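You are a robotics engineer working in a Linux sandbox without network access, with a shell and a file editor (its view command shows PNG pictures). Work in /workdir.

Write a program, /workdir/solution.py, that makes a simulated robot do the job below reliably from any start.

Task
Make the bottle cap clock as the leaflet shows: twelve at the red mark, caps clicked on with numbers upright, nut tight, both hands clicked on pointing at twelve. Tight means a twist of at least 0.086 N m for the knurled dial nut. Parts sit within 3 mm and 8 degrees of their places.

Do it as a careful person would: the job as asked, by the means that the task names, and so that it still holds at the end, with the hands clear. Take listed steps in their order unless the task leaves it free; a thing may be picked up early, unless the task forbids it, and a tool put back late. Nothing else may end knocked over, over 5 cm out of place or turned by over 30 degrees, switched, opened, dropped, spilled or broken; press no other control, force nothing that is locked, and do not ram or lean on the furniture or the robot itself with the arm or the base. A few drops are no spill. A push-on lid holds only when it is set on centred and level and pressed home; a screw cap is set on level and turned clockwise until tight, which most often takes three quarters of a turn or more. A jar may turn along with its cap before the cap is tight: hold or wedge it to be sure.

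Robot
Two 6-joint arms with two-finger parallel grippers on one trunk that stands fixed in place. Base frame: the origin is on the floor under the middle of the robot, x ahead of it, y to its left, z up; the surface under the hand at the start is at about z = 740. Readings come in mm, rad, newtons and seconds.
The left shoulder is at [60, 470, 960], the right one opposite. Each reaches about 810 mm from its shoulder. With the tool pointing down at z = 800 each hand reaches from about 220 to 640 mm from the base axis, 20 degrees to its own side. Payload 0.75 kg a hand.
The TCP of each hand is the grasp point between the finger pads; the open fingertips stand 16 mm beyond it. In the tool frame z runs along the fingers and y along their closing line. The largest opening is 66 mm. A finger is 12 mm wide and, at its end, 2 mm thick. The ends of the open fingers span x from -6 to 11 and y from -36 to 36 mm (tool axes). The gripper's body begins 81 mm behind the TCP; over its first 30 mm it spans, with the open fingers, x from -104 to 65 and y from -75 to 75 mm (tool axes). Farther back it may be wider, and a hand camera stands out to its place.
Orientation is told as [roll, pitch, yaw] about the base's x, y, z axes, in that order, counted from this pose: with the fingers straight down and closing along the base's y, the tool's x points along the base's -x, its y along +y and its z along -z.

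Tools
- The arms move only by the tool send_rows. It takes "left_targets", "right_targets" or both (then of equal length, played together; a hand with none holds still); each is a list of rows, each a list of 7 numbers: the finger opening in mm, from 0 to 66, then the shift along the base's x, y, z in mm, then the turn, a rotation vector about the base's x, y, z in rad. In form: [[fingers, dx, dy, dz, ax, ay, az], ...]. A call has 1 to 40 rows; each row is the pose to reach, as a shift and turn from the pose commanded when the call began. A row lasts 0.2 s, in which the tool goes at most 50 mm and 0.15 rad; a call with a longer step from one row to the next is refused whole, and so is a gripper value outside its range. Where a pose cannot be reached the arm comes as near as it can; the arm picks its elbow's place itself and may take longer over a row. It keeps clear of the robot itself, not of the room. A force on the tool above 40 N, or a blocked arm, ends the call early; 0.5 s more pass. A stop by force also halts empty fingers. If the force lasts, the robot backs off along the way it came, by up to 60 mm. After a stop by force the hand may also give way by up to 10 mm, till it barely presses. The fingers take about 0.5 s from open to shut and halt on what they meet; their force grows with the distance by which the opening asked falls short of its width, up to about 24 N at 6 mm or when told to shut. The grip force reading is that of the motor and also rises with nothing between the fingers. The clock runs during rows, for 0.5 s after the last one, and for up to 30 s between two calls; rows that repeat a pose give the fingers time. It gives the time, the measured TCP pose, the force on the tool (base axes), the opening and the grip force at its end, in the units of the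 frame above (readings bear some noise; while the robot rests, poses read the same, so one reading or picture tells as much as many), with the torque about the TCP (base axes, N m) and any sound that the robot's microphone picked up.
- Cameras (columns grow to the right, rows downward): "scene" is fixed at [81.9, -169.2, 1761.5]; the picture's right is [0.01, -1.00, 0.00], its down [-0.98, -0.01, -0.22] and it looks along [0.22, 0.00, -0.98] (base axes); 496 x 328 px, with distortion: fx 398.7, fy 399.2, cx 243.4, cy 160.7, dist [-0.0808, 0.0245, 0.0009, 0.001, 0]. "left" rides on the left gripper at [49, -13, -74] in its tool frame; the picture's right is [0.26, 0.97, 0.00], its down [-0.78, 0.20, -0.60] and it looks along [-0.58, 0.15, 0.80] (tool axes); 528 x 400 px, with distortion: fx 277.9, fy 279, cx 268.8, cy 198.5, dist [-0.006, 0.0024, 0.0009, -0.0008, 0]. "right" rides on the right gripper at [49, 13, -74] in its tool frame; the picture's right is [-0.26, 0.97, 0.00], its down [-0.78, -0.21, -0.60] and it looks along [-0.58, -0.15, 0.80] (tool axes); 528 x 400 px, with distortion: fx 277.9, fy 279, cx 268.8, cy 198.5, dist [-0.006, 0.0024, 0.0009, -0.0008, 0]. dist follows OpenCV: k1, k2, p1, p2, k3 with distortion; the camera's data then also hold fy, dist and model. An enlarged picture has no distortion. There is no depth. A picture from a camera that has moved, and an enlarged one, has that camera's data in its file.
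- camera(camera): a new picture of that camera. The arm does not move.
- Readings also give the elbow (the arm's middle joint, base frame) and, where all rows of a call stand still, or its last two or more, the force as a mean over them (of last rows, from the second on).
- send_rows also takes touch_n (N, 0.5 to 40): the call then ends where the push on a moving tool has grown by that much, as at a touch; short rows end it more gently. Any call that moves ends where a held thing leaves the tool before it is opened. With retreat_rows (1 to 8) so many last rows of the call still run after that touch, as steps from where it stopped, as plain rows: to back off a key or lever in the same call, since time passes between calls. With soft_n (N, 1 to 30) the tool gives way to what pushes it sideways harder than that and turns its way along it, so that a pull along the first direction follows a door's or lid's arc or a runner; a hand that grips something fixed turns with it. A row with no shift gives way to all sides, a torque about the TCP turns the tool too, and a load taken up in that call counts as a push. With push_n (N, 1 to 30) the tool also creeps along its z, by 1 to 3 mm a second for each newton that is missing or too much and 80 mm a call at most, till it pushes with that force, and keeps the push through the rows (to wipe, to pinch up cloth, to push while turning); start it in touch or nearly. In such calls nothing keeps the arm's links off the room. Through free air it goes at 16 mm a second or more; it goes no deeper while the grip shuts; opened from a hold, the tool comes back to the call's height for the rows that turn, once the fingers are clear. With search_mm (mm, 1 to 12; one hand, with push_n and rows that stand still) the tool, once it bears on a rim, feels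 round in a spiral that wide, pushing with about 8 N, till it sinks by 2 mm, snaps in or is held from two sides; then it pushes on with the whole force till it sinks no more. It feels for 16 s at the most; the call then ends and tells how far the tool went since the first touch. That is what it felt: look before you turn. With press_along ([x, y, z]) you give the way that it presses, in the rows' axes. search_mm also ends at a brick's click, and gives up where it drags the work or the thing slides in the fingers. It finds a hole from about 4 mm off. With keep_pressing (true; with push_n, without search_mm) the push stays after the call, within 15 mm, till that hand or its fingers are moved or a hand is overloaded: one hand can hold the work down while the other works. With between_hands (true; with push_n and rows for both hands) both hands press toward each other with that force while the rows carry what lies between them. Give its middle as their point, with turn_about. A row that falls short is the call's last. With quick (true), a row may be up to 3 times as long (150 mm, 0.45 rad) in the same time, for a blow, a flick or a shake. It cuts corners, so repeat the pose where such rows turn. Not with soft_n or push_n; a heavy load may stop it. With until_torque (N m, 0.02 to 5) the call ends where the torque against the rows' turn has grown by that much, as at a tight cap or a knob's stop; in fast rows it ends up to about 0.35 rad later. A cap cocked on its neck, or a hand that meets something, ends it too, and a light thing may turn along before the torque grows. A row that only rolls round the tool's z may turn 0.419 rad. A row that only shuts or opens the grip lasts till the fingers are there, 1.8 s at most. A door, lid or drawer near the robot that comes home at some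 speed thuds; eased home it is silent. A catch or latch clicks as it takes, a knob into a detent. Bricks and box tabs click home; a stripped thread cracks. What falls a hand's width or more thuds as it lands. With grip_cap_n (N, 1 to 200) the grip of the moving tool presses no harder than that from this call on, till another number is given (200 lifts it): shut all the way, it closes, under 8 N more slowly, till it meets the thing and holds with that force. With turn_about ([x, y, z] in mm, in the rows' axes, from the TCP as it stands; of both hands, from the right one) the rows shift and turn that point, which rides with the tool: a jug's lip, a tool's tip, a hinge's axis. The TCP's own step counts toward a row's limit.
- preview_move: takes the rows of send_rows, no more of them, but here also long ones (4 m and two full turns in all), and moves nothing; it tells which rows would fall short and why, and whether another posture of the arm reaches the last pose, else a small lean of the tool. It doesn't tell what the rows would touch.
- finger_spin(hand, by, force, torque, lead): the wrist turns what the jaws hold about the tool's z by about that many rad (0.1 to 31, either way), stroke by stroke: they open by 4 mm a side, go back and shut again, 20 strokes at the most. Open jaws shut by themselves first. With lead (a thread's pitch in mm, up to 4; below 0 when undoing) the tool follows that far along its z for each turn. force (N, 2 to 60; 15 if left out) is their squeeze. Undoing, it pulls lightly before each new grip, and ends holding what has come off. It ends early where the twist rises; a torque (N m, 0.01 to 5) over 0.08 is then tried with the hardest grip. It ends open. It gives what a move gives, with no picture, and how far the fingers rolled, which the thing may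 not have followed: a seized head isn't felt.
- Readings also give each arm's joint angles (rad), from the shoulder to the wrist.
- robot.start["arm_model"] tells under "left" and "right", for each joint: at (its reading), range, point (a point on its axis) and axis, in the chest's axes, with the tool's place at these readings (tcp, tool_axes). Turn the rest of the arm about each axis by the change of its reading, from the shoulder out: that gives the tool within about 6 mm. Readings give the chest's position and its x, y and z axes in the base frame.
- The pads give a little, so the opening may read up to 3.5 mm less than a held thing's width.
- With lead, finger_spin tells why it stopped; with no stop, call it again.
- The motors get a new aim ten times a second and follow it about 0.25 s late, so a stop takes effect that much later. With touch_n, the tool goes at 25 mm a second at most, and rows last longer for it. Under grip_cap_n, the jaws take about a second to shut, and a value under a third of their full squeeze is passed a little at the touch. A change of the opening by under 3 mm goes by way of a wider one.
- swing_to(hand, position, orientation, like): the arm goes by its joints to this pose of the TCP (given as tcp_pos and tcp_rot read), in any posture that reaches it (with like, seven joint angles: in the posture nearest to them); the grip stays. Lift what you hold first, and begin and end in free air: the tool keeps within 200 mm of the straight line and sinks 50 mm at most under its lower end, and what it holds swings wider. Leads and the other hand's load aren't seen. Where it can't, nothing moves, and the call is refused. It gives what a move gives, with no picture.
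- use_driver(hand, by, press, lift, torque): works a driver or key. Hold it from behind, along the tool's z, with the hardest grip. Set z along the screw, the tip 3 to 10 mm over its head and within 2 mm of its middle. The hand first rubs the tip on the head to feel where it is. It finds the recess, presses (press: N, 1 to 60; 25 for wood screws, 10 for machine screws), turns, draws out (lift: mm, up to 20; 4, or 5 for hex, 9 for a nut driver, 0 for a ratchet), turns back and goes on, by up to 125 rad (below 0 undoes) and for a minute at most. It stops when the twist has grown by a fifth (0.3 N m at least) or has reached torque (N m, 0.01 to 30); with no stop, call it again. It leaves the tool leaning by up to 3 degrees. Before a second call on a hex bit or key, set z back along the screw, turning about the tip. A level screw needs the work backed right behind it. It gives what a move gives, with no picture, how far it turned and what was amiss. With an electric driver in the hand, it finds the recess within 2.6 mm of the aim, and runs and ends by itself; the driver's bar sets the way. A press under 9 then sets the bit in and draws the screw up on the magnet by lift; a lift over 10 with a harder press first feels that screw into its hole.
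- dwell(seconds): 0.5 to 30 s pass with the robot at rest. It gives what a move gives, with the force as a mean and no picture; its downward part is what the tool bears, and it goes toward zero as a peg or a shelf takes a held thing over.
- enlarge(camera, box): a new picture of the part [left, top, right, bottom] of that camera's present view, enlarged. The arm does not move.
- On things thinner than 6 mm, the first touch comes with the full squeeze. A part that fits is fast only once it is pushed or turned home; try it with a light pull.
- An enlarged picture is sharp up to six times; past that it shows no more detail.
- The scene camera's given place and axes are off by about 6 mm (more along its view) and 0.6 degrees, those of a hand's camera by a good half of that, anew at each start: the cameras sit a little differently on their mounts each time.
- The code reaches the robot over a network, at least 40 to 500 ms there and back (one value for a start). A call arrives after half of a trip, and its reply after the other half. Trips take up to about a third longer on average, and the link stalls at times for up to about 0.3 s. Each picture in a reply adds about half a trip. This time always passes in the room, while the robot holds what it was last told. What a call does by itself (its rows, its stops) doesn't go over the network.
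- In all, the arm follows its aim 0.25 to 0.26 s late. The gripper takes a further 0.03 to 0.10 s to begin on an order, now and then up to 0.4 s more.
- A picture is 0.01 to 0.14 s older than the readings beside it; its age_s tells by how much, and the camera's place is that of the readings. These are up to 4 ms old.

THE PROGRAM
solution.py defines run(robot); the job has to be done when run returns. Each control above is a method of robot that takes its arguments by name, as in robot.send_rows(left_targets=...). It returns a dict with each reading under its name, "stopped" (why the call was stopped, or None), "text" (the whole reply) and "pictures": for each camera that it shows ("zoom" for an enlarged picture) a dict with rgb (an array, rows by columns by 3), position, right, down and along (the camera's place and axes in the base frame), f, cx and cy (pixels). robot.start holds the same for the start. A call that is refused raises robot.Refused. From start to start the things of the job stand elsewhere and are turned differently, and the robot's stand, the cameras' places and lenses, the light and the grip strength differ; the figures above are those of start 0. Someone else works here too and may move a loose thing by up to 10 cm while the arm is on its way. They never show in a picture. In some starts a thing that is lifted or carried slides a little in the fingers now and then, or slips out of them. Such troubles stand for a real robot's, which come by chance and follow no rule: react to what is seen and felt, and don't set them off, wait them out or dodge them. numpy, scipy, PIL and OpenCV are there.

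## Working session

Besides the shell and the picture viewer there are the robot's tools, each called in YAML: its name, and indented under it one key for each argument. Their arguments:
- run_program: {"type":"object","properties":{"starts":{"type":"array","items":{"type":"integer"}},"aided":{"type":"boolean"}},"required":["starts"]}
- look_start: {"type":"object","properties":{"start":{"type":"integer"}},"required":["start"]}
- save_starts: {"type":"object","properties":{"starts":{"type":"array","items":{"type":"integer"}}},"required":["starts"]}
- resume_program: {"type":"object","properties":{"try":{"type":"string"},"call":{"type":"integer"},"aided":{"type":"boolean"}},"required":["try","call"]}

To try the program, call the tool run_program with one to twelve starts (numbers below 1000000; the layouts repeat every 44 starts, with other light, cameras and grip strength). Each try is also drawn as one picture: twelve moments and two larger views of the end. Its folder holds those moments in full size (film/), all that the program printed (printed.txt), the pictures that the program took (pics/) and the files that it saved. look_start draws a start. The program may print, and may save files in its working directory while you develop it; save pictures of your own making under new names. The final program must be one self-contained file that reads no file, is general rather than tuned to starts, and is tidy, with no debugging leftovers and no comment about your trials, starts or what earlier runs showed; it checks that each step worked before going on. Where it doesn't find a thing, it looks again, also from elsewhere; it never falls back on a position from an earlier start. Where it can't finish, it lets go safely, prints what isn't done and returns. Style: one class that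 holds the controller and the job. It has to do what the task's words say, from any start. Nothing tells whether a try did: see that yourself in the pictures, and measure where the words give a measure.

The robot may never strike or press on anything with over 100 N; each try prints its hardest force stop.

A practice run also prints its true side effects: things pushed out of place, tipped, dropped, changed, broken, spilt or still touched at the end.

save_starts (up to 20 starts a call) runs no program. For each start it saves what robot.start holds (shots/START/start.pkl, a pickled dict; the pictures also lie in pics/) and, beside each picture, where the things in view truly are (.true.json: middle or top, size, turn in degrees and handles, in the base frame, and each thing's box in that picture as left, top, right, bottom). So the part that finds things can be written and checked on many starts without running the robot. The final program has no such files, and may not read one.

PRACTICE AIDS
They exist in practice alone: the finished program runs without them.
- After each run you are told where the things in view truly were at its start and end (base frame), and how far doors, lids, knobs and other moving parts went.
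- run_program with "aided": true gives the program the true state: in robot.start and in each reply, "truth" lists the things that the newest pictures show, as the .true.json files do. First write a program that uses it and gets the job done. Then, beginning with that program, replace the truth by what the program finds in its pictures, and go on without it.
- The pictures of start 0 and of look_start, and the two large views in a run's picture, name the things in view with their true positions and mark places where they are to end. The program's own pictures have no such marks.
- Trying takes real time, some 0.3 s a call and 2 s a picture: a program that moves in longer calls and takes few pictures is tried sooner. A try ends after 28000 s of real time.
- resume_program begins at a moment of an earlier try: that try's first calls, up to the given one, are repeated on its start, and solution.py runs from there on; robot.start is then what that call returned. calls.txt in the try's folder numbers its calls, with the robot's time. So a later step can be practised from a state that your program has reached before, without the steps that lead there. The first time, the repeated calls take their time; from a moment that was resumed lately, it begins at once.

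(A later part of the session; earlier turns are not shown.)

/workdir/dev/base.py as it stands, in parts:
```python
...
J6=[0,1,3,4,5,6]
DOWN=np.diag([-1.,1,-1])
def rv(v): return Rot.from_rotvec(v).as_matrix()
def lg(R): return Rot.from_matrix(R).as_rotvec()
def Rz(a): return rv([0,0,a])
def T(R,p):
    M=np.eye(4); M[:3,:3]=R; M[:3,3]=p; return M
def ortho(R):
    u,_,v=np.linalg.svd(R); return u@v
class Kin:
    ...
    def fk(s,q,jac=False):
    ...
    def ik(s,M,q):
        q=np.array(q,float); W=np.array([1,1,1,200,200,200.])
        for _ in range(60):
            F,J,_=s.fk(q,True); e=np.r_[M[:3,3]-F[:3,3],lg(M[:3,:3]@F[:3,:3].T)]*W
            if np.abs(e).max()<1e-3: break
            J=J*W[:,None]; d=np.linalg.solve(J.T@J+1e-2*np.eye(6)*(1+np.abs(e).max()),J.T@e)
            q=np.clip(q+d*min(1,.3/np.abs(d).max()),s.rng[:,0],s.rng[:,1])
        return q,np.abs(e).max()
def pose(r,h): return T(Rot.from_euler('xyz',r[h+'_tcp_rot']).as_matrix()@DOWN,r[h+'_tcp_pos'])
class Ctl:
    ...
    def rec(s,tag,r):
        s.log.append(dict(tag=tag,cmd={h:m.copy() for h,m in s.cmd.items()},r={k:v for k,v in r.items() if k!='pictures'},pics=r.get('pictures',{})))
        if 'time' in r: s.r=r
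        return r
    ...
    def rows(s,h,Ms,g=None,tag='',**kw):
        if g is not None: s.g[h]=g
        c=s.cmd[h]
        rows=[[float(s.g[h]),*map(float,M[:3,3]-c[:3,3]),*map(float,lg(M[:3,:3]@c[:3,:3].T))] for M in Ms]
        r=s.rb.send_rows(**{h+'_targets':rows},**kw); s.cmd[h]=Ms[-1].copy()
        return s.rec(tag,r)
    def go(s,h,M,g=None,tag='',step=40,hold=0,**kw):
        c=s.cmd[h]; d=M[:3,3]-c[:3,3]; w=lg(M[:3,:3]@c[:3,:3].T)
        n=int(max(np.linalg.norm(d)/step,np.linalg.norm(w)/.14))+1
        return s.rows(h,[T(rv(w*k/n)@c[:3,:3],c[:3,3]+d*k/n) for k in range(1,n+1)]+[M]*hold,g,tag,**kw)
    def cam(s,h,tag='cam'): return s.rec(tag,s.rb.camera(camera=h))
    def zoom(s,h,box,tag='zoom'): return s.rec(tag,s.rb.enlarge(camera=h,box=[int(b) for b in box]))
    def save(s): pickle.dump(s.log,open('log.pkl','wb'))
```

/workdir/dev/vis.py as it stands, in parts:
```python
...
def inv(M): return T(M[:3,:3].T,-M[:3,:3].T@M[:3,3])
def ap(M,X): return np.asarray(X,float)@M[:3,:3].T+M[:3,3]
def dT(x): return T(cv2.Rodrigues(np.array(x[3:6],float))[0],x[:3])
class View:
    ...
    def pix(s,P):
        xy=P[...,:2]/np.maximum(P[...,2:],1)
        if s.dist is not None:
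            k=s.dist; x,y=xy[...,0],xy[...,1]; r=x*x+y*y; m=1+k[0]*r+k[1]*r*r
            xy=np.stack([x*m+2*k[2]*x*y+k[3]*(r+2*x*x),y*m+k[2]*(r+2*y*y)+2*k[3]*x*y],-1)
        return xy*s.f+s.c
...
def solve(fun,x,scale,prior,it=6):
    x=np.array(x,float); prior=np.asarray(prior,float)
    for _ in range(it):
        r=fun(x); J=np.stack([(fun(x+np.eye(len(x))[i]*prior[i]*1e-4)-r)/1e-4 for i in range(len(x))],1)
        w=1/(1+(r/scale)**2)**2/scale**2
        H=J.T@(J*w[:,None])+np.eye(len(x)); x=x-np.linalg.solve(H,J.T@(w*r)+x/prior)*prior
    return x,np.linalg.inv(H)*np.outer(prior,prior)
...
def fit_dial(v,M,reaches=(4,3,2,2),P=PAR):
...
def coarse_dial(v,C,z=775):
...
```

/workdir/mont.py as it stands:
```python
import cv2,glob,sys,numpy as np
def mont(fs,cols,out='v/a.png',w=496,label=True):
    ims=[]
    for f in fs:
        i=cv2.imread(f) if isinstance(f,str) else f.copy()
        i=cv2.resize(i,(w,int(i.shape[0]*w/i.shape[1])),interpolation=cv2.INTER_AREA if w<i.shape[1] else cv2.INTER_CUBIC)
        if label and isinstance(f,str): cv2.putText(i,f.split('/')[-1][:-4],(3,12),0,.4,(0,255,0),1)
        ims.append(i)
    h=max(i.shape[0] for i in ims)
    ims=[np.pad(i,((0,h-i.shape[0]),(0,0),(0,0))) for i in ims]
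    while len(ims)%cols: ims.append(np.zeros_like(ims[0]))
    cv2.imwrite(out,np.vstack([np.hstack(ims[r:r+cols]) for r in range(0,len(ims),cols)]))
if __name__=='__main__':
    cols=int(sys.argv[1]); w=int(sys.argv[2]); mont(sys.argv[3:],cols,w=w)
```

```bash
cd /workdir; sed -i 's/^PAR=.*/PAR=dict(pr=12.5,ph=2.7,rim=120.1,t0=63.,t1=68.,t2=73.,ta=73.6,tb=50.2,tw=12.3)/' dev/vis.py; sed -i 's/i%22==0/i%22==1/; s/if st==7 and h==.right.: print.*/pass/' dev/a2.py; python3 dev/a2.py; cat > dev/a4.py <<'E'
import sys; sys.path.insert(0,'dev'); sys.path.insert(0,'.')
from vis import *
from scipy.optimize import least_squares
np.set_printoptions(precision=2,suppress=True,linewidth=200)
data=pickle.load(open('dev/cal.pkl','rb'))
for st in (7,10,16):
  for h in ('right','left'):
    ds=[d for d in data if (d['st'],d['h'])==(st,h)]
    K=Kin(ds[0]['model'],np.array([0,0,960.]))
    Xs=[inv(pose(d['r'],h))@d['read'] for d in ds]
    X0=T(Rot.from_matrix([x[:3,:3] for x in Xs]).mean().as_matrix(),np.mean([x[:3,3] for x in Xs],0))
    if st==7: print(X0.round(4), np.std([x[:3,3] for x in Xs],0))
    Q=[];G=[];S=[]
    for d in ds:
        q,_=K.ik(d['read']@inv(X0),np.array(d['r'][h+'_joint angles'])[J6]); Q.append(q)
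        F,J,P=K.fk(q,True)
        pts=[((P[1]+P[2])/2,1.0,2),((P[2]+P[4])/2,1.0,4),(P[4]*.5+F[:3,3]*.5,1.0,6)]
        G.append([sum(m*np.cross(J[3:,j],p-P[j])[2] for p,m,n in pts if j<n)/500 for j in range(6)])
        qc,_=K.ik(d['cmd'],q); S.append(qc-q)
    Q=np.array(Q);G=np.array(G);S=np.array(S); S=np.tanh((S-S.mean(0))/.003)
    def res(x,use):
        out=[]
        for d,q,g,s in zip(ds,Q,G,S):
            C=K.fk(q+x[:6]+use[0]*x[16:22]*g+use[1]*x[22:28]*s+use[2]*x[28:34]*(q-Q.mean(0)))@X0@dT(x[6:12])
            D=T(Rz(x[15]),x[12:15])@T(np.eye(3),d['D'][:3,3])@T(d['D'][:3,:3],0)
            D=T(Rz(x[15])@d['D'][:3,:3],d['D'][:3,3]+x[12:15])
            E=inv(C)@D@inv(d['M']); tip=np.array([0,-10,100.])
            out.append(np.r_[ap(E,tip)-tip,lg(E[:3,:3])*200])
        return np.array(out)
    pr=np.r_[[.04]*6,[3]*3,[.006]*3,.3,.3,1,.006,[.03]*6,[.005]*6,[.02]*6]
    for use in ((0,0,0),(1,0,0),(1,1,0),(1,1,1)):
        s=least_squares(lambda x:np.r_[res(x,use).ravel()/.25,x/pr],np.zeros(34),x_scale=pr); x=s.x
        print(st,h,use,'res',res(x,use).std(0))
        if use==(1,1,0): print('     off',np.degrees(x[:6]),'he',x[6:9],np.degrees(x[9:12]),'dial',x[12:15],'\n     grav',np.degrees(x[16:22]),'play',np.degrees(x[22:28]))
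E
python3 dev/a4.py
```

```text
132
[[ -0.26  -0.78  -0.58  48.24]
 [  0.97  -0.2   -0.15  13.51]
 [  0.    -0.6    0.8  -74.37]
 [  0.     0.     0.     1.  ]] [0.59 0.39 0.16]
7 right (0, 0, 0) res [0.41 0.5  0.24 0.27 0.31 0.22]
7 right (1, 0, 0) res [0.36 0.37 0.26 0.27 0.27 0.19]
7 right (1, 1, 0) res [0.34 0.34 0.23 0.22 0.28 0.16]
     off [-0.81 -1.02  2.1   1.64  0.27 -0.33] he [-0.39 -0.35 -0.7 ] [-0.11  0.37  0.27] dial [0.83 0.92 2.3 ] 
     grav [ 0.   -0.42  2.2   0.33  0.2   0.  ] play [ 0.04 -0.02 -0.05  0.02 -0.06  0.05]
7 right (1, 1, 1) res [0.33 0.3  0.22 0.19 0.29 0.17]
[[  0.26  -0.78  -0.58  48.32]
 [  0.97   0.21   0.15 -13.32]
 [  0.    -0.6    0.8  -73.05]
 [  0.     0.     0.     1.  ]] [0.33 0.3  0.16]
7 left (0, 0, 0) res [0.31 0.34 0.27 0.11 0.11 0.06]
7 left (1, 0, 0) res [0.29 0.32 0.23 0.1  0.16 0.09]
7 left (1, 1, 0) res [0.24 0.32 0.23 0.12 0.15 0.12]
     off [ 0.32 -0.29  0.31 -0.28  0.17 -1.22] he [ 1.39 -4.07 -7.02] [-0.14  0.15  0.13] dial [ 0.69 -0.83  0.54] 
     grav [-0.   -0.18  0.74 -0.4   0.96 -0.  ] play [ 0.01  0.    0.02  0.05 -0.03  0.04]
7 left (1, 1, 1) res [0.13 0.17 0.2  0.12 0.15 0.12]
10 right (0, 0, 0) res [0.33 0.44 0.27 0.11 0.25 0.14]
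10 right (1, 0, 0) res [0.31 0.35 0.29 0.24 0.23 0.17]
10 right (1, 1, 0) res [0.34 0.33 0.28 0.25 0.21 0.15]
     off [ 0.45 -0.83  1.06  0.63 -1.86  2.58] he [4.21 0.58 4.22] [0.07 0.03 0.04] dial [1.78 1.99 1.66] 
     grav [-0.   -0.21  0.55 -1.    1.91  0.  ] play [ 0.03  0.   -0.01  0.06 -0.01  0.06]
10 right (1, 1, 1) res [0.24 0.26 0.26 0.23 0.21 0.18]
10 left (0, 0, 0) res [0.45 0.4  0.3  0.14 0.2  0.13]
10 left (1, 0, 0) res [0.44 0.4  0.22 0.17 0.26 0.15]
10 left (1, 1, 0) res [0.42 0.35 0.24 0.18 0.27 0.13]
     off [ 1.63 -0.79  1.04 -2.52 -2.63  0.49] he [-0.34 -3.38  5.36] [-0.1  -0.29 -0.23] dial [ 1.57 -2.18  1.81] 
     grav [-0.   -0.25  0.76 -0.16  1.72  0.  ] play [ 0.03 -0.   -0.03  0.01 -0.06  0.03]
10 left (1, 1, 1) res [0.31 0.27 0.28 0.13 0.26 0.14]
16 right (0, 0, 0) res [0.49 0.43 0.22 0.17 0.34 0.21]
16 right (1, 0, 0) res [0.38 0.3  0.28 0.27 0.32 0.19]
16 right (1, 1, 0) res [0.38 0.29 0.28 0.27 0.29 0.2 ]
     off [ 1.22  1.29  0.32 -4.66  1.47  2.34] he [-1.1   1.36  2.24] [-0.33  0.06  0.13] dial [-1.27 -1.78 -2.74] 
     grav [-0.    0.13  1.59 -0.76 -0.87  0.  ] play [-0.02  0.02  0.03 -0.02  0.04 -0.04]
16 right (1, 1, 1) res [0.21 0.22 0.23 0.25 0.25 0.17]
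16 left (0, 0, 0) res [0.4  0.26 0.29 0.32 0.21 0.15]
16 left (1, 0, 0) res [0.4  0.26 0.25 0.29 0.22 0.15]
16 left (1, 1, 0) res [0.41 0.25 0.25 0.28 0.18 0.16]
     off [-1.62 -0.86  0.75  3.87  1.9   4.08] he [ 1.56  0.28 -2.37] [ 0.    0.13 -0.04] dial [ 0.02 -0.15  1.  ] 
     grav [ 0.   -0.11  0.86  0.03 -0.7  -0.  ] play [-0.01  0.01 -0.01  0.01  0.02 -0.02]
16 left (1, 1, 1) res [0.35 0.22 0.24 0.24 0.21 0.17]
```

```bash
cd /workdir; cat > dev/ctl.py <<'E'
from vis import *
MOUNT={'right':T(ortho(np.array([[-.26,.97,0],[-.78,-.21,-.6],[-.58,-.15,.8]]).T),[49,13,-74]),'left':T(ortho(np.array([[.26,.97,0],[-.78,.2,-.6],[-.58,.15,.8]]).T),[49,-13,-74])}
BAND=np.array([.005,.013,.008,.0045,.0045,.0045])
def grav(K,q):
    F,J,P=K.fk(q,True); pts=[((P[1]+P[2])/2,2),((P[2]+P[4])/2,4),((P[4]+F[:3,3])/2,6)]
    return np.array([sum(np.cross(J[3:,j],p-P[j])[2] for p,n in pts if j<n)/500 for j in range(6)])
class C2(Ctl):
    def __init__(s,robot):
        super().__init__(robot)
        s.X={h:inv(pose(s.r,h))@View(s.r['pictures'][h]).read for h in s.kin}
        s.x=np.zeros(40); a=np.r_[[.035]*6,[.001,.01,.02,.02,.02,.001],[4]*3,[.006]*3]
        s.P=np.diag(np.r_[a,a,50,50,2,1]**2); s.bias={h:np.zeros(6) for h in s.kin}
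    def par(s,h,x=None):
        x=s.x if x is None else x; return x[:18] if h=='left' else x[18:36]
    def tool(s,h,q,x=None):
        p=s.par(h,x); return s.kin[h].fk(q+p[:6]+p[6:12]*grav(s.kin[h],q))
    def he(s,h,x=None): return s.X[h]@dT(s.par(h,x)[12:])
    def dial(s,x=None):
        x=s.x if x is None else x; return T(Rz(x[39]),x[36:39]+[0,0,775])
    def qv(s,h,v): return s.kin[h].ik(v.read@inv(s.X[h]),s.q(h))[0]
    def qe(s,h):
        q=s.q(h); F,J,_=s.kin[h].fk(q,True); M=pose(s.r,h); W=np.array([10]*3+[1500]*3)
        e=np.r_[M[:3,3]-F[:3,3],lg(M[:3,:3]@F[:3,:3].T)]*W; J=J*W[:,None]
        return q+np.linalg.solve(J.T@J+np.eye(6)*1e6,J.T@e)
    def update(s,h,q,M):
        def f(x):
            E=inv(s.tool(h,q,x)@s.he(h,x))@s.dial(x)@inv(M); tip=np.array([0,0,120.])
            return np.r_[(ap(E,tip)-tip)/.4,lg(E[:3,:3])/.002]
        x=s.x.copy(); sd=np.sqrt(np.diag(s.P))
        for _ in range(3):
            r=f(x); J=np.stack([(f(x+np.eye(40)[i]*1e-5)-r)/1e-5 for i in range(40)],1)
            Kg=s.P@J.T@np.linalg.inv(J@s.P@J.T+np.eye(6)); x=s.x-Kg@(r+J@(s.x-x))
        s.x=x; s.P=s.P-Kg@J@s.P
    def qfor(s,h,M):
        q,e=s.kin[h].ik(M,s.q(h)); p=s.par(h); return q-p[:6]-p[6:12]*grav(s.kin[h],q),e
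    def to(s,h,M,g=None,n=2,tag='to'):
        K=s.kin[h]; q,e=s.qfor(h,M)
        if e>.1: print('unreachable',h,M[:3,3],e); return False
        q0=s.qe(h); s.go(h,K.fk(q+s.bias[h]),g,tag,hold=1)
        q1=s.qe(h); b=K.ik(s.cmd[h],q1)[0]-q1-np.sign(q-q0)*BAND; m=np.abs(q-q0)>3*BAND; s.bias[h][m]=b[m]
        for _ in range(n):
            d=q-s.qe(h); s.rows(h,[K.fk(q+s.bias[h]+np.sign(d)*BAND*(np.abs(d)>.002))]*2+[K.fk(q+s.bias[h])],tag='fine')
        return True
    def lookat(s,h,X,half,tag):
        v=View(s.r0[h]); uv=v.pix(ap(inv(s.tool(h,s.qe(h))@s.he(h)),X)); w=half; hh=half*400/528
        u=np.clip(uv[0],w,527-w); vv=np.clip(uv[1],hh,399-hh); r=s.zoom(h,[u-w,vv-hh,u+w,vv+hh],tag)
        s.log[-1].update(h=h,C=s.tool(h,s.qv(h,View(r['pictures']['zoom'])))@s.he(h),he=s.he(h),D=s.dial(),g=s.r[h+'_gripper_width'])
def toolpose(p,head,tilt=0,back=16):
    R=Rz(head)@rv([0,-tilt,0])@DOWN; return T(R,np.array(p,float)-R[:,2]*back)
E
cat > dev/e2.py <<'E'
def run(robot):
    c=C2(robot); c.r0=robot.start['pictures']
    try: body(c)
    finally: c.save(); pickle.dump((c.x,c.X),open('x.pkl','wb'))
def body(c):
    rng=np.random.default_rng(1)
    c.go('left',T(DOWN,[350,300,960]));c.go('right',T(DOWN,[350,-330,960]))
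    th={t['name']:t for t in c.cam('scene')['truth']}; D=np.array(th['clock dial']['centre']); c.x[36:38]=D[:2]; c.x[39]=np.radians(th['clock dial']['yaw']+90); c.P[36,36]=c.P[37,37]=.3
    names='one two three four five six seven eight nine ten eleven twelve'.split()
    for h,sg in (('right',-1),('left',1)):
        K=c.kin[h]; S=np.array([60,470*sg,960.]); d=D-S; hd=np.arctan2(d[1],d[0]); u=np.array([np.cos(hd),np.sin(hd),0])
        for a,tl,back,z in ((0,0,30,100),(-1.3,0,20,80),(1.3,0,20,80),(0,.55,50,70),(.6,.5,40,60),(-.6,.5,40,60),(0,.2,-20,60),(-2.4*sg*-1,0,40,70),(0,-.2,70,70),(0,0,10,50)):
            if not c.to(h,toolpose(D-u*back+[0,0,z],hd+a,tl),n=1): continue
            v=View(c.cam(h,'cal '+h)['pictures'][h]); q=c.qv(h,v); C=c.tool(h,q)@c.he(h)
            M=coarse_dial(v,C) if a==0 and back==30 else inv(C)@c.dial()
            M,o=fit_dial(v,M,(8,6,4,3,2,2)); n=(np.abs(o['r'])<.6).sum()
            if n>100: c.update(h,q,M)
            print(h,a,tl,n,len(o['r']))
        print(np.degrees(c.par(h)[:12]).round(2),c.par(h)[12:15].round(2),c.x[36:].round(3))
        c.lookat(h,D+[0,0,12],60,'shaft')
        c.to(h,toolpose(D-u*25+[0,0,35],hd+.0,0),n=1)
        c.lookat(h,D+[0,0,12],60,'shaft')
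        for g in (66,44,32,20,10,0):
            c.rows(h,[c.cmd[h]]*4,g); c.lookat(h,ap(c.tool(h,c.qe(h)),[0,0,5]),max(50,g*2),'finger')
        c.to(h,toolpose(D-u*25+[0,0,70],hd,0),g=66,n=1)
        for i in range(40):
            q=c.qe(h); dq=rng.uniform(-.008,.008,6); dq[[0,1,2]]*=rng.random()<.5; k=1+i%2
            c.rows(h,[K.fk(q+dq+c.bias[h]+np.sign(dq)*BAND)]*k+[K.fk(q+dq+c.bias[h])],tag='step'); c.log[-1].update(h=h,dq=dq,k=k,got=c.qe(h)-q)
        things=[(n+1,f'number {k} cap') for n,k in enumerate(names)]+[('washer','brass washer'),('nut','knurled dial nut'),('hour','hour hand'),('minute','minute hand')]
        for n,k in things:
            p=np.array(th[k]['centre']) if k in th else np.array(th['hour hand']['centre'])+[106,0,0]
            if (p[1]-D[1])*sg<0: continue
            for a,tl,z in ((0,0,30),)+(((-.5*sg,.45,25),) if not isinstance(n,int) or n<3 else ()):
                if c.to(h,toolpose(p+[0,0,z],a,tl),n=1): c.lookat(h,p,130 if n in('hour','minute') else 55,f'part {n}'); c.log[-1]['p']=p
        c.to(h,toolpose([380,300*sg,900],0),n=0)
E
cat > mk.sh <<'E'
#!/bin/bash
cd /workdir; cat "$@" | grep -v '^from \(base\|vis\|ctl\) import' > solution.py
E
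chmod +x mk.sh; ./mk.sh dev/base.py dev/vis.py dev/ctl.py dev/e2.py; python3 -c "import solution"
```

```text
(no output)
```

run_program:
  starts: [15,16]
  aided: true

```text
start 15: the program crashed; ended at 159 s after 120 calls; force stops 0; side effects: none; picture: runs/009_start15/film.png
truly, at the start (base frame, mm): clock dial middle [420.0, -31.0, 773.0], turned -90.0 degrees; brass washer middle [397.0, 274.0, 758.0], turned 90.0 degrees; number one cap middle [416.0, -203.0, 760.0], turned -70.0 degrees; number two cap middle [483.0, 142.0, 760.0], turned -125.0 degrees; number three cap middle [417.0, -268.0, 760.0], turned -82.0 degrees; number four cap middle [343.0, 141.0, 760.0], turned -35.0 degrees; number five cap middle [483.0, 207.0, 760.0], turned -105.0 degrees; number six cap middle [486.0, -202.0, 760.0], turned -60.0 degrees; number seven cap middle [343.0, 206.0, 760.0], turned -150.0 degrees; number eight cap middle [487.0, -267.0, 760.0], turned -78.0 degrees; number nine cap middle [413.0, 141.0, 760.0], turned -115.0 degrees; number ten cap middle [346.0, -203.0, 760.0], turned -50.0 degrees; number eleven cap middle [347.0, -268.0, 760.0], turned -98.0 degrees; number twelve cap middle [413.0, 206.0, 760.0], turned -135.0 degrees; knurled dial nut middle [467.0, 275.0, 758.0], turned 90.0 degrees; hour hand middle [373.0, -336.0, 760.0], turned -90.0 degrees
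truly, at the end (base frame, mm): clock dial middle [420.0, -31.0, 773.0], turned -90.0 degrees; brass washer middle [397.0, 274.0, 758.0], turned 90.0 degrees; number one cap middle [416.0, -203.0, 760.0], turned -70.0 degrees; number two cap middle [483.0, 142.0, 760.0], turned -125.0 degrees; number three cap middle [417.0, -268.0, 760.0], turned -82.0 degrees; number four cap middle [343.0, 141.0, 760.0], turned -35.0 degrees; number five cap middle [483.0, 207.0, 760.0], turned -105.0 degrees; number six cap middle [486.0, -202.0, 760.0], turned -60.0 degrees; number seven cap middle [343.0, 206.0, 760.0], turned -150.0 degrees; number eight cap middle [487.0, -267.0, 760.0], turned -78.0 degrees; number nine cap middle [413.0, 141.0, 760.0], turned -115.0 degrees; number ten cap middle [346.0, -203.0, 760.0], turned -50.0 degrees; number eleven cap middle [347.0, -268.0, 760.0], turned -98.0 degrees; number twelve cap middle [413.0, 206.0, 760.0], turned -135.0 degrees; knurled dial nut middle [467.0, 275.0, 758.0], turned 90.0 degrees; hour hand middle [373.0, -336.0, 760.0], turned -90.0 degrees
right 0 0 378 382
right -1.3 0 290 291
right 1.3 0 333 341
right 0 0.55 346 362
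right 0.6 0.5 304 323
right -0.6 0.5 284 306
right 0 0.2 232 235
right -2.4 0 229 231
right 0 -0.2 384 397
right 0 0 285 289
[-2.16 -0.04  1.01  4.47  1.74 -2.64  0.   -0.04  1.22  0.3  -0.22  0.  ] [ 0.81 -1.88  2.36] [ 4.19608e+02 -3.14510e+01 -5.52000e-01 -6.00000e-03]
Traceback (most recent call last):
  File "solution.py", line 220, in run
    try: body(c)
         ~~~~^^^
  File "solution.py", line 251, in body
    if c.to(h,toolpose(p+[0,0,z],a,tl),n=1): c.lookat(h,p,130 if n in('hour','minute') else 55,f'part {n}'); c.log[-1]['p']=p
       ~~~~^^^^^^^^^^^^^^^^^^^^^^^^^^^^^^^^
  File "solution.py", line 210, in to
    d=q-s.qe(h); s.rows(h,[K.fk(q+s.bias[h]+np.sign(d)*BAND*(np.abs(d)>.002))]*2+[K.fk(q+s.bias[h])],tag='fine')
                 ~~~~~~^^^^^^^^^^^^^^^^^^^^^^^^^^^^^^^^^^^^^^^^^^^^^^^^^^^^^^^^^^^^^^^^^^^^^^^^^^^^^^^^^^^^^^^^^
  File "solution.py", line 50, in rows
    r=s.rb.send_rows(**{h+'_targets':rows},**kw); s.cmd[h]=Ms[-1].copy()
Refused: row 1 steps farther than a row can; nothing moved

start 16: the program crashed; ended at 138 s after 117 calls; force stops 0; side effects: none; picture: runs/009_start16/film.png
truly, at the start (base frame, mm): clock dial middle [375.0, -25.0, 773.0], turned -90.0 degrees; brass washer middle [355.0, 280.0, 758.0], turned 90.0 degrees; number one cap middle [370.0, -197.0, 760.0], turned -70.0 degrees; number two cap middle [440.0, 147.0, 760.0], turned -125.0 degrees; number three cap middle [370.0, -262.0, 760.0], turned -82.0 degrees; number four cap middle [300.0, 147.0, 760.0], turned -35.0 degrees; number five cap middle [440.0, 212.0, 760.0], turned -105.0 degrees; number six cap middle [440.0, -197.0, 760.0], turned -60.0 degrees; number seven cap middle [300.0, 212.0, 760.0], turned -150.0 degrees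; number eight cap middle [440.0, -262.0, 760.0], turned -78.0 degrees; number nine cap middle [370.0, 147.0, 760.0], turned -115.0 degrees; number ten cap middle [300.0, -197.0, 760.0], turned -50.0 degrees; number eleven cap middle [300.0, -262.0, 760.0], turned -98.0 degrees; number twelve cap middle [370.0, 212.0, 760.0], turned -135.0 degrees; knurled dial nut middle [425.0, 280.0, 758.0], turned 90.0 degrees; hour hand middle [326.0, -330.0, 760.0], turned -90.0 degrees
truly, at the end (base frame, mm): clock dial middle [375.0, -25.0, 773.0], turned -90.0 degrees; brass washer middle [355.0, 280.0, 758.0], turned 90.0 degrees; number one cap middle [370.0, -197.0, 760.0], turned -70.0 degrees; number two cap middle [440.0, 147.0, 760.0], turned -125.0 degrees; number three cap middle [370.0, -262.0, 760.0], turned -82.0 degrees; number four cap middle [300.0, 147.0, 760.0], turned -35.0 degrees; number five cap middle [440.0, 212.0, 760.0], turned -105.0 degrees; number six cap middle [440.0, -197.0, 760.0], turned -60.0 degrees; number seven cap middle [300.0, 212.0, 760.0], turned -150.0 degrees; number eight cap middle [440.0, -262.0, 760.0], turned -78.0 degrees; number nine cap middle [370.0, 147.0, 760.0], turned -115.0 degrees; number ten cap middle [300.0, -197.0, 760.0], turned -50.0 degrees; number eleven cap middle [300.0, -262.0, 760.0], turned -98.0 degrees; number twelve cap middle [370.0, 212.0, 760.0], turned -135.0 degrees; knurled dial nut middle [425.0, 280.0, 758.0], turned 90.0 degrees; hour hand middle [326.0, -330.0, 760.0], turned -90.0 degrees
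right 0 0 339 363
right -1.3 0 298 315
right 1.3 0 295 306
right 0 0.55 277 361
right 0.6 0.5 244 319
right -0.6 0.5 227 299
right 0 0.2 241 249
right -2.4 0 244 245
right 0 -0.2 365 399
right 0 0 277 291
[ 1.25  1.78 -0.17 -4.71  1.77  2.42  0.    0.18  1.75 -0.31  0.57  0.  ] [-1.24  2.18  1.28] [ 3.74474e+02 -2.57600e+01 -2.12400e+00 -2.00000e-03]
Traceback (most recent call last):
  File "solution.py", line 220, in run
    try: body(c)
         ~~~~^^^
  File "solution.py", line 251, in body
    if c.to(h,toolpose(p+[0,0,z],a,tl),n=1): c.lookat(h,p,130 if n in('hour','minute') else 55,f'part {n}'); c.log[-1]['p']=p
       ~~~~^^^^^^^^^^^^^^^^^^^^^^^^^^^^^^^^
  File "solution.py", line 210, in to
    d=q-s.qe(h); s.rows(h,[K.fk(q+s.bias[h]+np.sign(d)*BAND*(np.abs(d)>.002))]*2+[K.fk(q+s.bias[h])],tag='fine')
                 ~~~~~~^^^^^^^^^^^^^^^^^^^^^^^^^^^^^^^^^^^^^^^^^^^^^^^^^^^^^^^^^^^^^^^^^^^^^^^^^^^^^^^^^^^^^^^^^
  File "solution.py", line 50, in rows
    r=s.rb.send_rows(**{h+'_targets':rows},**kw); s.cmd[h]=Ms[-1].copy()
Refused: row 1 steps farther than a row can; nothing moved
```

```bash
cd /workdir; cat > dev/a5.py <<'E'
import sys; sys.path.insert(0,'dev'); sys.path.insert(0,'.')
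from ctl import *
from mont import mont
np.set_printoptions(precision=2,suppress=True,linewidth=200)
S=[]
for st in (15,16):
    L=pickle.load(open(f'runs/009_start{st}/log.pkl','rb'))
    for e in L[-5:]:
        if 'time' in e['r']: print(e['tag'],e['cmd']['right'][:3,3],e['r']['right_tcp_pos'],e['r']['right_joint angles'],e['r']['stopped'], e['r']['text'].split('chest axes')[-1][60:300])
    S+=[(e['k'],e['dq']*1000,e['got']*1000) for e in L if e['tag']=='step']
    if st==15: mont([e['pics']['zoom']['rgb'][...,::-1] for e in L if e['tag'] in('finger','shaft') or e['tag'].startswith('part')][:12],4,w=400)
for j in range(6):
  for k in (1,2):
    a=np.array([(d[j],g[j]) for kk,d,g in S if kk==k and d[j]!=0]); a=a[np.argsort(a[:,0])]
    print(j,k,' '.join(f'{x:.0f}:{y:.1f}' for x,y in a[::2]),'| rms',np.std(a[:,1]-a[:,0]).round(1))
E
python3 dev/a5.py
```

```text
to [ 372.35 -328.11  800.57] [368.6, -326.2, 802.7] [0.408, 0.171, 0.0, 2.475, 0.836, 0.063, -1.005] None 
fine [ 372.25 -331.17  796.7 ] [368.6, -331.7, 801.2] [0.403, 0.169, 0.0, 2.487, 0.984, 0.038, -1.126] None 
to [ 481.17 -308.51  798.3 ] [367.6, -331.2, 801.0] [0.401, 0.169, 0.0, 2.489, 0.967, 0.044, -1.115] None 
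to [ 329.24 -324.7   808.27] [325.2, -324.4, 807.7] [0.468, 0.182, 0.0, 2.3, 0.087, 0.634, 0.442] None 
fine [ 330.14 -324.46  809.12] [326.2, -324.8, 811.5] [0.466, 0.166, 0.0, 2.307, 0.086, 0.627, 0.44] None 
to [ 328.25 -335.33  805.53] [325.2, -334.1, 808.3] [0.468, 0.056, 0.0, 2.615, 0.298, 0.031, -0.225] None 
0 1 -7:-0.3 -7:0.1 -7:1.0 -6:1.2 -6:-0.5 -5:1.3 -1:2.5 1:7.7 7:12.1 | rms 2.0
0 2 -4:3.7 -4:-0.0 -3:0.3 -1:0.3 -1:7.8 0:14.6 2:7.1 2:14.5 5:21.0 6:19.6 7:12.6 | rms 4.4
1 1 -8:0.6 -4:-0.3 -0:-0.1 3:4.7 3:0.0 4:3.8 7:1.3 7:0.9 8:0.6 | rms 4.3
1 2 -8:-3.4 -3:-0.3 -1:0.2 -1:-0.5 -0:-0.6 1:4.4 1:2.3 3:0.7 5:1.9 5:8.3 6:6.7 | rms 2.4
2 1 -6:-11.9 -5:-12.7 -5:-2.0 -5:-3.4 -4:-0.2 1:-2.8 4:0.3 4:2.9 5:7.2 | rms 3.7
2 2 -7:-9.9 -6:-15.6 -5:-14.8 -0:-3.7 2:1.5 4:3.3 5:8.2 5:8.3 6:0.3 6:1.5 8:9.8 | rms 5.3
3 1 -6:-11.7 -6:-3.8 -6:-9.1 -6:-8.3 -5:-10.4 -4:-8.8 -3:-7.2 -3:-7.2 -3:-6.1 -2:-6.8 -2:-4.3 -2:-6.9 -2:-7.9 -2:-11.7 -1:-6.2 -1:-8.4 -0:-3.5 0:-3.0 4:1.7 7:1.0 | rms 2.2
3 2 -5:-8.6 -5:-9.9 -5:-8.4 -4:-5.8 -3:-4.5 -2:-10.2 -1:-2.3 0:-1.8 2:0.1 2:-0.1 3:1.2 4:2.2 4:1.3 4:-0.0 7:5.7 7:5.6 7:3.6 7:7.6 8:4.1 8:4.7 | rms 2.3
4 1 -8:-11.3 -7:-10.4 -7:-8.7 -6:-0.3 -5:-10.0 -4:-3.5 -4:-12.8 -3:0.3 -3:-3.3 -2:3.6 -2:-1.7 0:-5.9 0:1.2 0:5.0 1:9.4 1:-2.6 2:0.2 2:8.6 6:4.2 8:7.7 | rms 4.8
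4 2 -8:-7.1 -7:-7.3 -4:5.7 -4:-6.2 -3:4.0 -3:-6.0 -3:5.6 -2:-10.1 -2:-3.6 -1:5.3 1:-0.1 2:12.2 2:7.7 2:1.2 4:-1.1 4:13.9 5:13.8 5:11.0 7:8.2 7:6.2 | rms 5.7
5 1 -8:-4.0 -8:-7.4 -7:-10.6 -5:-10.9 -4:-2.7 -4:-3.6 -3:-4.7 -2:-8.1 -2:-7.1 -2:-1.2 -1:-5.1 -1:-5.4 1:0.5 2:-0.1 2:-2.0 2:-0.2 4:4.1 4:-0.9 5:2.6 5:0.6 | rms 2.5
5 2 -8:-9.4 -6:-13.4 -6:-12.4 -6:-6.4 -5:-3.8 -4:-2.0 -3:-8.1 -3:-1.8 -2:-3.1 -1:-4.2 1:-0.2 2:0.2 2:1.1 3:0.1 3:0.1 4:0.1 4:-1.2 5:0.2 5:4.3 5:0.4 | rms 2.4
```

View /workdir/v/a.png

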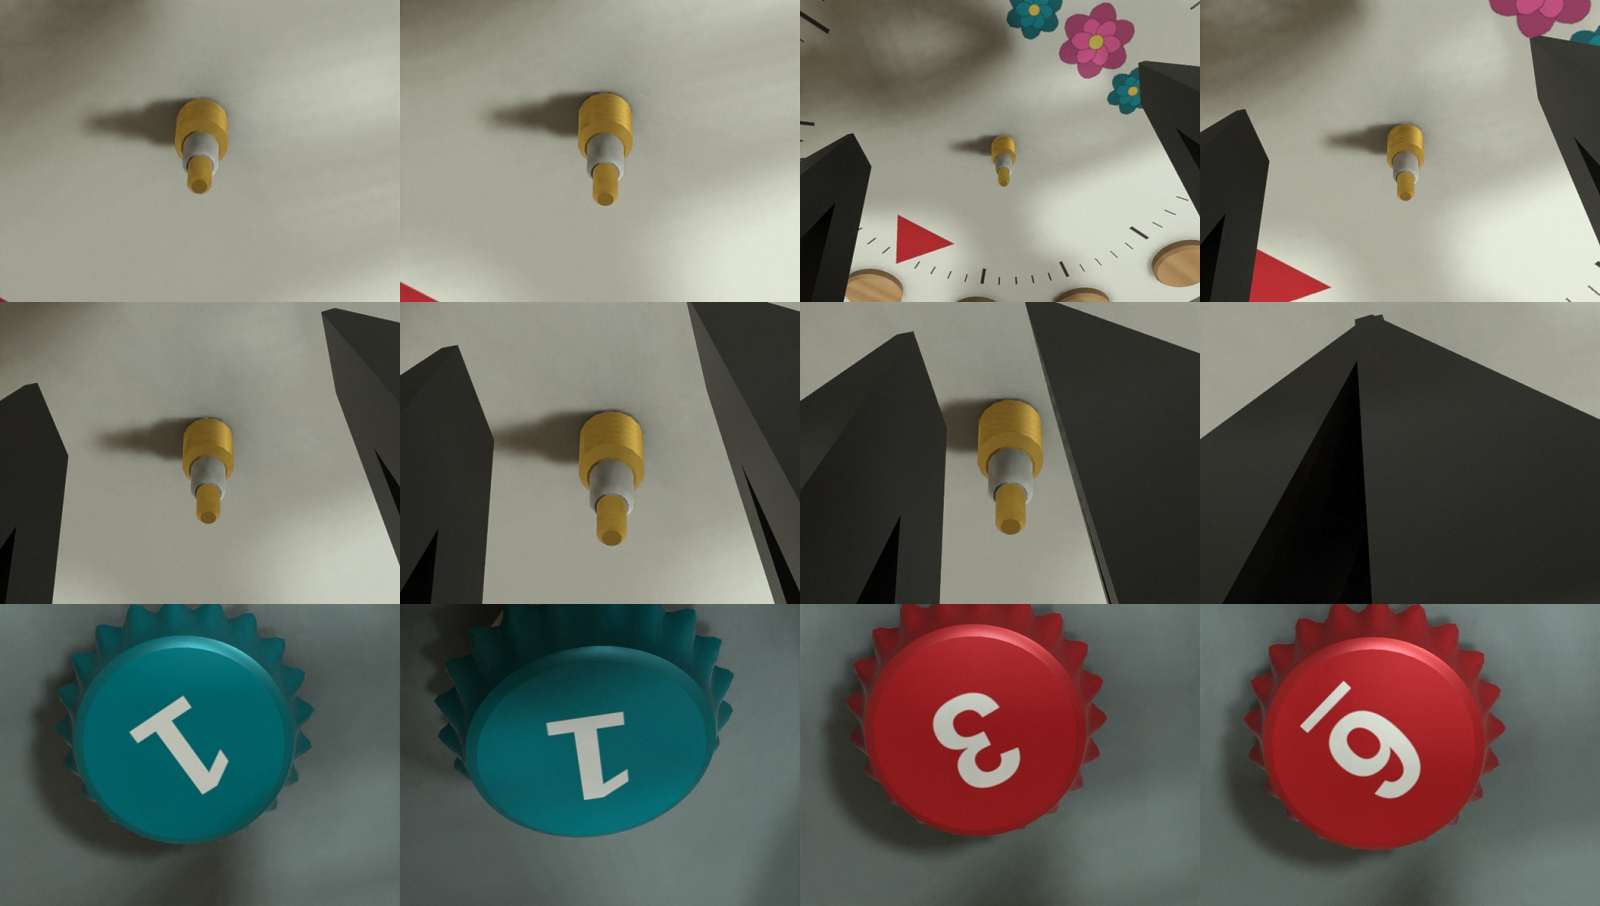

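```bash
cd /workdir; cat > dev/a6.py <<'E'
import sys; sys.path.insert(0,'dev'); sys.path.insert(0,'.')
from ctl import *
np.set_printoptions(precision=1,suppress=True,linewidth=200)
from scipy.optimize import least_squares
for st in (15,16):
    L=pickle.load(open(f'runs/009_start{st}/log.pkl','rb'))
    e=[e for e in L if e['tag']=='to'][-1]
    if st==15: print([l for l in e['r']['text'].split('\n') if not l.startswith(('left_','right_','chest'))], [k for k in e['r'] if not k.startswith(('left_','right_','chest'))])
    S=[(e['k'],e['dq']*1000,e['got']*1000) for e in L if e['tag']=='step']
    for j in range(6):
        a=np.array([(d[j],g[j],k) for k,d,g in S if d[j]!=0])
        def f(x):
            c=a[:,0]+np.sign(a[:,0])*BAND[j]*1000; play=lambda c,q: np.clip(q,c-x[0]-x[1],c-x[0]+x[1])
            return play(a[:,0],play(c,0))-a[:,1]
        s=min((least_squares(f,[b,3],loss='soft_l1') for b in(-6,0,6)),key=lambda s:s.cost); r=f(s.x)
        print(st,j,s.x,'rms',r.std().round(1),'k1',r[a[:,2]==1].std().round(1),'k2',r[a[:,2]==2].std().round(1),np.sort(r)[[0,1,-2,-1]])
E
python3 dev/a6.py
```

```text
['time: 158.6', "right hand out of reach, approached as far as the arm can: row 1 (row 1: the arm can't take that pose from this posture; short by 21.0 mm and 0.122 rad)", "right joints allow a turn about the tool's z of: [4.363, -2.269]"] ['stopped', 'text', 'time', 'right hand out of reach, approached as far as the arm can', "right joints allow a turn about the tool's z of", 'truth']
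15 0 [-11.6   4.1] rms 1.3 k1 0.5 k2 1.2 [-3.3 -3.   1.4  1.5]
15 1 [-2.2 -1.3] rms 2.8 k1 3.5 k2 2.0 [-7.3 -3.4  4.6  4.6]
15 2 [3.4 2.4] rms 3.0 k1 2.9 k2 3.1 [-7.  -3.8  4.1  4.8]
15 3 [4.  1.2] rms 2.0 k1 1.9 k2 2.1 [-3.3 -2.9  4.6  4.9]
15 4 [1.7 0.9] rms 4.0 k1 4.0 k2 4.0 [-7.  -7.   6.6 11.5]
15 5 [2.1 5. ] rms 2.4 k1 2.4 k2 2.3 [-5.6 -3.9  4.2  6.5]
16 0 [-16.9  15.2] rms 1.0 k1 0.9 k2 1.0 [-2.5 -1.9  1.3  1.7]
16 1 [-76.6 -77.8] rms 3.7 k1 4.6 k2 2.5 [-8.6 -5.4  5.4  6. ]
16 2 [3.1 4. ] rms 4.6 k1 5.0 k2 3.9 [-10.4 -10.    6.2   7.2]
16 3 [3.  4.4] rms 1.9 k1 2.2 k2 1.4 [-5.3 -3.7  3.4  4.2]
16 4 [-4.7  1.5] rms 4.2 k1 3.8 k2 4.5 [-10.   -7.7   6.3  11. ]
16 5 [4.6 5.2] rms 2.2 k1 2.4 k2 1.9 [-6.  -5.7  2.4  3.2]
```

```bash
cd /workdir; cat > dev/e3.py <<'E'
def run(robot):
    c=C2(robot); rng=np.random.default_rng(2); out=[]
    H=('left','right')
    c.go('left',toolpose([400,130,860],-.6,.2));c.go('right',toolpose([450,-130,860],.6,0))
    Q={h:c.kin[h].ik(c.cmd[h],c.q(h))[0] for h in H}
    def send(ds,tag):
        kw={}
        for h in H:
            Ms=[c.kin[h].fk(Q[h]+d) for d in ds]; m=c.cmd[h]
            kw[h+'_targets']=[[66.,*map(float,M[:3,3]-m[:3,3]),*map(float,lg(M[:3,:3]@m[:3,:3].T))] for M in Ms]; c.cmd[h]=Ms[-1]
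        c.rec(tag,robot.send_rows(**kw)); out.append((tag,ds[-1],[c.qe(h)-Q[h] for h in H],c.r['time']))
    for m,tag in ((np.array([0,0,0,1,1,1.]),'wrist'),(np.array([1,1.5,-1,0,0,0]),'arm')):
        for u in list(range(0,14))+list(range(14,-6,-1)): send([m*u*.0015],tag)
    s=np.array([1,1,-1,1,1,1.])
    for n in (1,4):
        for i in range(8):
            d=rng.uniform(-.004,.004,6); send([d-s*.035]*2+[d-s*.035*(1-k/n) for k in range(1,n+1)],f'app{n}')
    for i in range(3): send([d],'wait')
    for per in (1,2):
      for i in range(8):
        d=rng.uniform(-.004,.004,6); A=np.linspace(1.8,0,12)
        send([d+(-1)**k*a*BAND*s for k,a in enumerate(A) for _ in range(per)],f'dither{per}')
    pickle.dump(out,open('out.pkl','wb')); c.save()
E
./mk.sh dev/base.py dev/vis.py dev/ctl.py dev/e3.py
```

```text
(no output)
```

run_program:
  starts: [15]

```text
start 15: the program ran to its end; ended at 172 s after 105 calls; force stops 0; side effects: none; picture: runs/010_start15/film.png
truly, at the start (base frame, mm): clock dial middle [420.0, -31.0, 773.0], turned -90.0 degrees; brass washer middle [397.0, 274.0, 758.0], turned 90.0 degrees; number one cap middle [416.0, -203.0, 760.0], turned -70.0 degrees; number two cap middle [483.0, 142.0, 760.0], turned -125.0 degrees; number three cap middle [417.0, -268.0, 760.0], turned -82.0 degrees; number four cap middle [343.0, 141.0, 760.0], turned -35.0 degrees; number five cap middle [483.0, 207.0, 760.0], turned -105.0 degrees; number six cap middle [486.0, -202.0, 760.0], turned -60.0 degrees; number seven cap middle [343.0, 206.0, 760.0], turned -150.0 degrees; number eight cap middle [487.0, -267.0, 760.0], turned -78.0 degrees; number nine cap middle [413.0, 141.0, 760.0], turned -115.0 degrees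; number ten cap middle [346.0, -203.0, 760.0], turned -50.0 degrees; number eleven cap middle [347.0, -268.0, 760.0], turned -98.0 degrees; number twelve cap middle [413.0, 206.0, 760.0], turned -135.0 degrees; knurled dial nut middle [467.0, 275.0, 758.0], turned 90.0 degrees; hour hand middle [373.0, -336.0, 760.0], turned -90.0 degrees
truly, at the end (base frame, mm): clock dial middle [420.0, -31.0, 773.0], turned -90.0 degrees; brass washer middle [397.0, 274.0, 758.0], turned 90.0 degrees; number one cap middle [416.0, -203.0, 760.0], turned -70.0 degrees; number two cap middle [483.0, 142.0, 760.0], turned -125.0 degrees; number three cap middle [417.0, -268.0, 760.0], turned -82.0 degrees; number four cap middle [343.0, 141.0, 760.0], turned -35.0 degrees; number five cap middle [483.0, 207.0, 760.0], turned -105.0 degrees; number six cap middle [486.0, -202.0, 760.0], turned -60.0 degrees; number seven cap middle [343.0, 206.0, 760.0], turned -150.0 degrees; number eight cap middle [487.0, -267.0, 760.0], turned -78.0 degrees; number nine cap middle [413.0, 141.0, 760.0], turned -115.0 degrees; number ten cap middle [346.0, -203.0, 760.0], turned -50.0 degrees; number eleven cap middle [347.0, -268.0, 760.0], turned -98.0 degrees; number twelve cap middle [413.0, 206.0, 760.0], turned -135.0 degrees; knurled dial nut middle [467.0, 275.0, 758.0], turned 90.0 degrees; hour hand middle [373.0, -336.0, 760.0], turned -90.0 degrees
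```

```bash
cd /workdir; python3 - <<'E'
import pickle,numpy as np
np.set_printoptions(precision=1,suppress=True,linewidth=250)
o=pickle.load(open('runs/010_start15/out.pkl','rb'))
for tag,js in (('wrist',(3,4,5)),('arm',(0,1,2))):
    a=[x for x in o if x[0]==tag]
    for j in js:
        print(j,'cmd',' '.join(f'{x[1][j]*1000:5.1f}' for x in a)) if j in(3,0,1) else None
        for k in (0,1): print(j,'LR'[k],' ',' '.join(f'{(x[2][k][j]-a[0][2][k][j])*1000:5.1f}' for x in a))
for tag in ('app1','app4','wait','dither1','dither2'):
    for k in (0,1):
        e=np.array([x[2][k]-x[1] for x in o if x[0]==tag])*1000; print(tag,'LR'[k],e.mean(0),e.std(0))
E
```

```text
3 cmd   0.0   1.5   3.0   4.5   6.0   7.5   9.0  10.5  12.0  13.5  15.0  16.5  18.0  19.5  21.0  19.5  18.0  16.5  15.0  13.5  12.0  10.5   9.0   7.5   6.0   4.5   3.0   1.5   0.0  -1.5  -3.0  -4.5  -6.0  -7.5
3 L     0.0  -0.0  -0.6   2.7   6.6   6.2   6.8   6.5   8.7   8.3  16.6  16.9  17.5  17.9  17.9  17.9  17.9  17.9  17.9  14.7  14.8  14.7  13.2  13.5  13.5   9.6   8.6   6.6   6.6   6.7   6.1   5.4   5.0  -0.3
3 R     0.0   0.0   0.4   0.3   1.1   1.8   6.9  10.4  10.6  10.7  10.7  11.4  11.3  16.7  21.1  21.1  21.1  21.2  14.4  14.4  14.7  14.7  14.7   7.6   5.6   5.3   5.5   4.0   4.0   2.2  -3.3  -3.2  -3.3  -3.4
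4 L     0.0   0.0   3.9   6.5   7.5   6.5  13.5  12.6  12.5  12.0  20.9  22.6  20.8  19.4  19.6  19.6  19.8  19.6  19.5  15.0  15.2  15.2   8.2   8.9   9.0  12.2  12.4   7.4   7.5   6.8   0.3   0.5   0.7   0.6
4 R     0.0  -0.1   7.9   7.9  12.7  13.5  11.7  10.9  12.6  14.8  13.6  15.3  15.2  13.3  15.2  15.0  15.1  15.0  20.8  21.6  12.1  12.1  12.2  11.2  11.3  16.2  -2.0  -1.3  -1.3  -0.9  -0.5  -0.5  -0.5  -1.0
5 L     0.0  -0.1   0.1   0.3  -0.7  -0.9   1.9   1.9   2.2   6.4   6.3   6.2   7.4   7.0   7.0   7.0   7.0   7.0   6.9   7.5   7.6   7.5   3.7   1.6   1.5  -1.3  -2.1  -4.4  -4.4  -7.6 -13.3 -13.0 -14.8 -17.8
5 R     0.0   0.0  -0.1  -0.1  -0.1  -0.3   0.1   0.6   0.8   0.8   0.8   8.8   8.7   9.4   9.0   9.0   8.9   9.4  10.2  10.2   9.5   9.5   9.4   8.4   7.3   6.1   1.4   0.6   0.6   0.7  -0.9  -6.3  -6.4  -6.4
0 cmd   0.0   1.5   3.0   4.5   6.0   7.5   9.0  10.5  12.0  13.5  15.0  16.5  18.0  19.5  21.0  19.5  18.0  16.5  15.0  13.5  12.0  10.5   9.0   7.5   6.0   4.5   3.0   1.5   0.0  -1.5  -3.0  -4.5  -6.0  -7.5
0 L     0.0  -0.2  -0.5  -0.1   0.2   1.0   1.4   2.9   3.8   7.6   9.5  10.1  11.6  12.6  15.4  15.7  15.7  15.7  15.7  15.7  15.7  15.6  15.1  14.2  11.3  10.8   8.1   5.0   4.4   1.0   0.2  -0.4  -3.1  -3.5
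0 R     0.0  -0.1  -0.1  -0.4  -0.1  -0.0   1.2   1.5   3.6   4.2   6.3   7.6   7.8  10.2  12.1  12.3  12.4  12.2  12.6  12.6  12.5  12.5  12.1  12.0  10.8   9.6   7.8   6.9   2.3   0.6   0.3   0.8  -0.3  -1.4
1 cmd   0.0   2.3   4.5   6.8   9.0  11.2  13.5  15.8  18.0  20.2  22.5  24.8  27.0  29.2  31.5  29.2  27.0  24.8  22.5  20.2  18.0  15.8  13.5  11.2   9.0   6.8   4.5   2.3   0.0  -2.3  -4.5  -6.8  -9.0 -11.2
1 L     0.0   0.1  -0.1   0.1   0.1   0.1  -0.4   0.5   2.0   4.7   6.4   7.6  11.5  13.0  17.0  17.2  17.3  17.5  17.5  17.3  17.6  17.5  17.5  17.3  16.8  16.4  15.3  13.3   8.8   7.4   5.5   5.2   1.2   0.3
1 R     0.0   0.4   0.5   2.1   4.9   5.3  11.1  11.1  11.3  11.4  15.2  16.5  18.4  18.7  20.5  21.6  21.3  21.6  21.7  21.5  21.7  21.5  21.9  21.1  20.4  20.2  20.2  19.8  19.0  14.9  14.3   8.7   8.3   7.7
2 L     0.0  -0.5  -0.2  -0.5  -0.5  -1.1  -0.6  -2.1  -2.1  -5.0  -5.1  -5.6  -6.3  -7.0 -13.0 -13.4 -13.9 -14.1 -14.1 -14.1 -14.8 -14.6 -12.4 -11.7 -10.4 -10.0  -9.9  -9.6  -5.5  -5.6  -5.3  -4.9  -4.2  -2.4
2 R     0.0  -0.6  -0.8  -2.0  -5.8  -6.1 -11.6 -11.6 -12.0 -11.9 -12.8 -11.7 -12.3 -13.2 -12.9 -13.9 -13.3 -13.8 -13.7 -13.3 -13.6 -13.7 -10.9  -9.7  -8.4  -8.4  -9.5  -9.3  -7.6   0.1   0.2   8.1   8.6   8.6
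app1 L [-12.3 -15.2  14.4  23.9   5.2 -29.3] [2.  2.2 4.4 1.5 4.1 6. ]
app1 R [ -6.5 -10.5  20.3   9.2  -3.3 -12.9] [1.2 2.5 3.4 2.  2.9 2.5]
app4 L [-13.5 -12.9   9.4  23.2   9.3 -28.2] [1.6 1.1 1.8 2.3 2.  3.5]
app4 R [ -8.7 -10.7  22.1   9.5  -2.9 -13.3] [1.1 2.5 3.8 1.4 3.4 2.6]
wait L [-13.1 -11.2   4.5  22.1  12.8 -23.5] [0.4 0.2 0.7 0.1 0.3 0.6]
wait R [ -6.7  -8.4  17.3  10.7   0.  -10.6] [0.1 0.2 0.3 0.6 0.1 0.2]
dither1 L [ -7.9  -0.7   1.2  28.   10.4 -25.2] [1.8 1.1 1.8 1.8 3.4 2.3]
dither1 R [-3.   3.3 14.3 11.3 -1.7 -6.8] [2.1 2.4 2.3 1.6 3.1 1.9]
dither2 L [ -7.4  -3.2   2.7  26.9   7.8 -24.5] [0.9 1.5 2.6 1.6 2.8 1.7]
dither2 R [-4.1  3.4 13.5 11.9 -3.7 -7.6] [0.9 2.  2.3 1.5 2.7 1.5]
```

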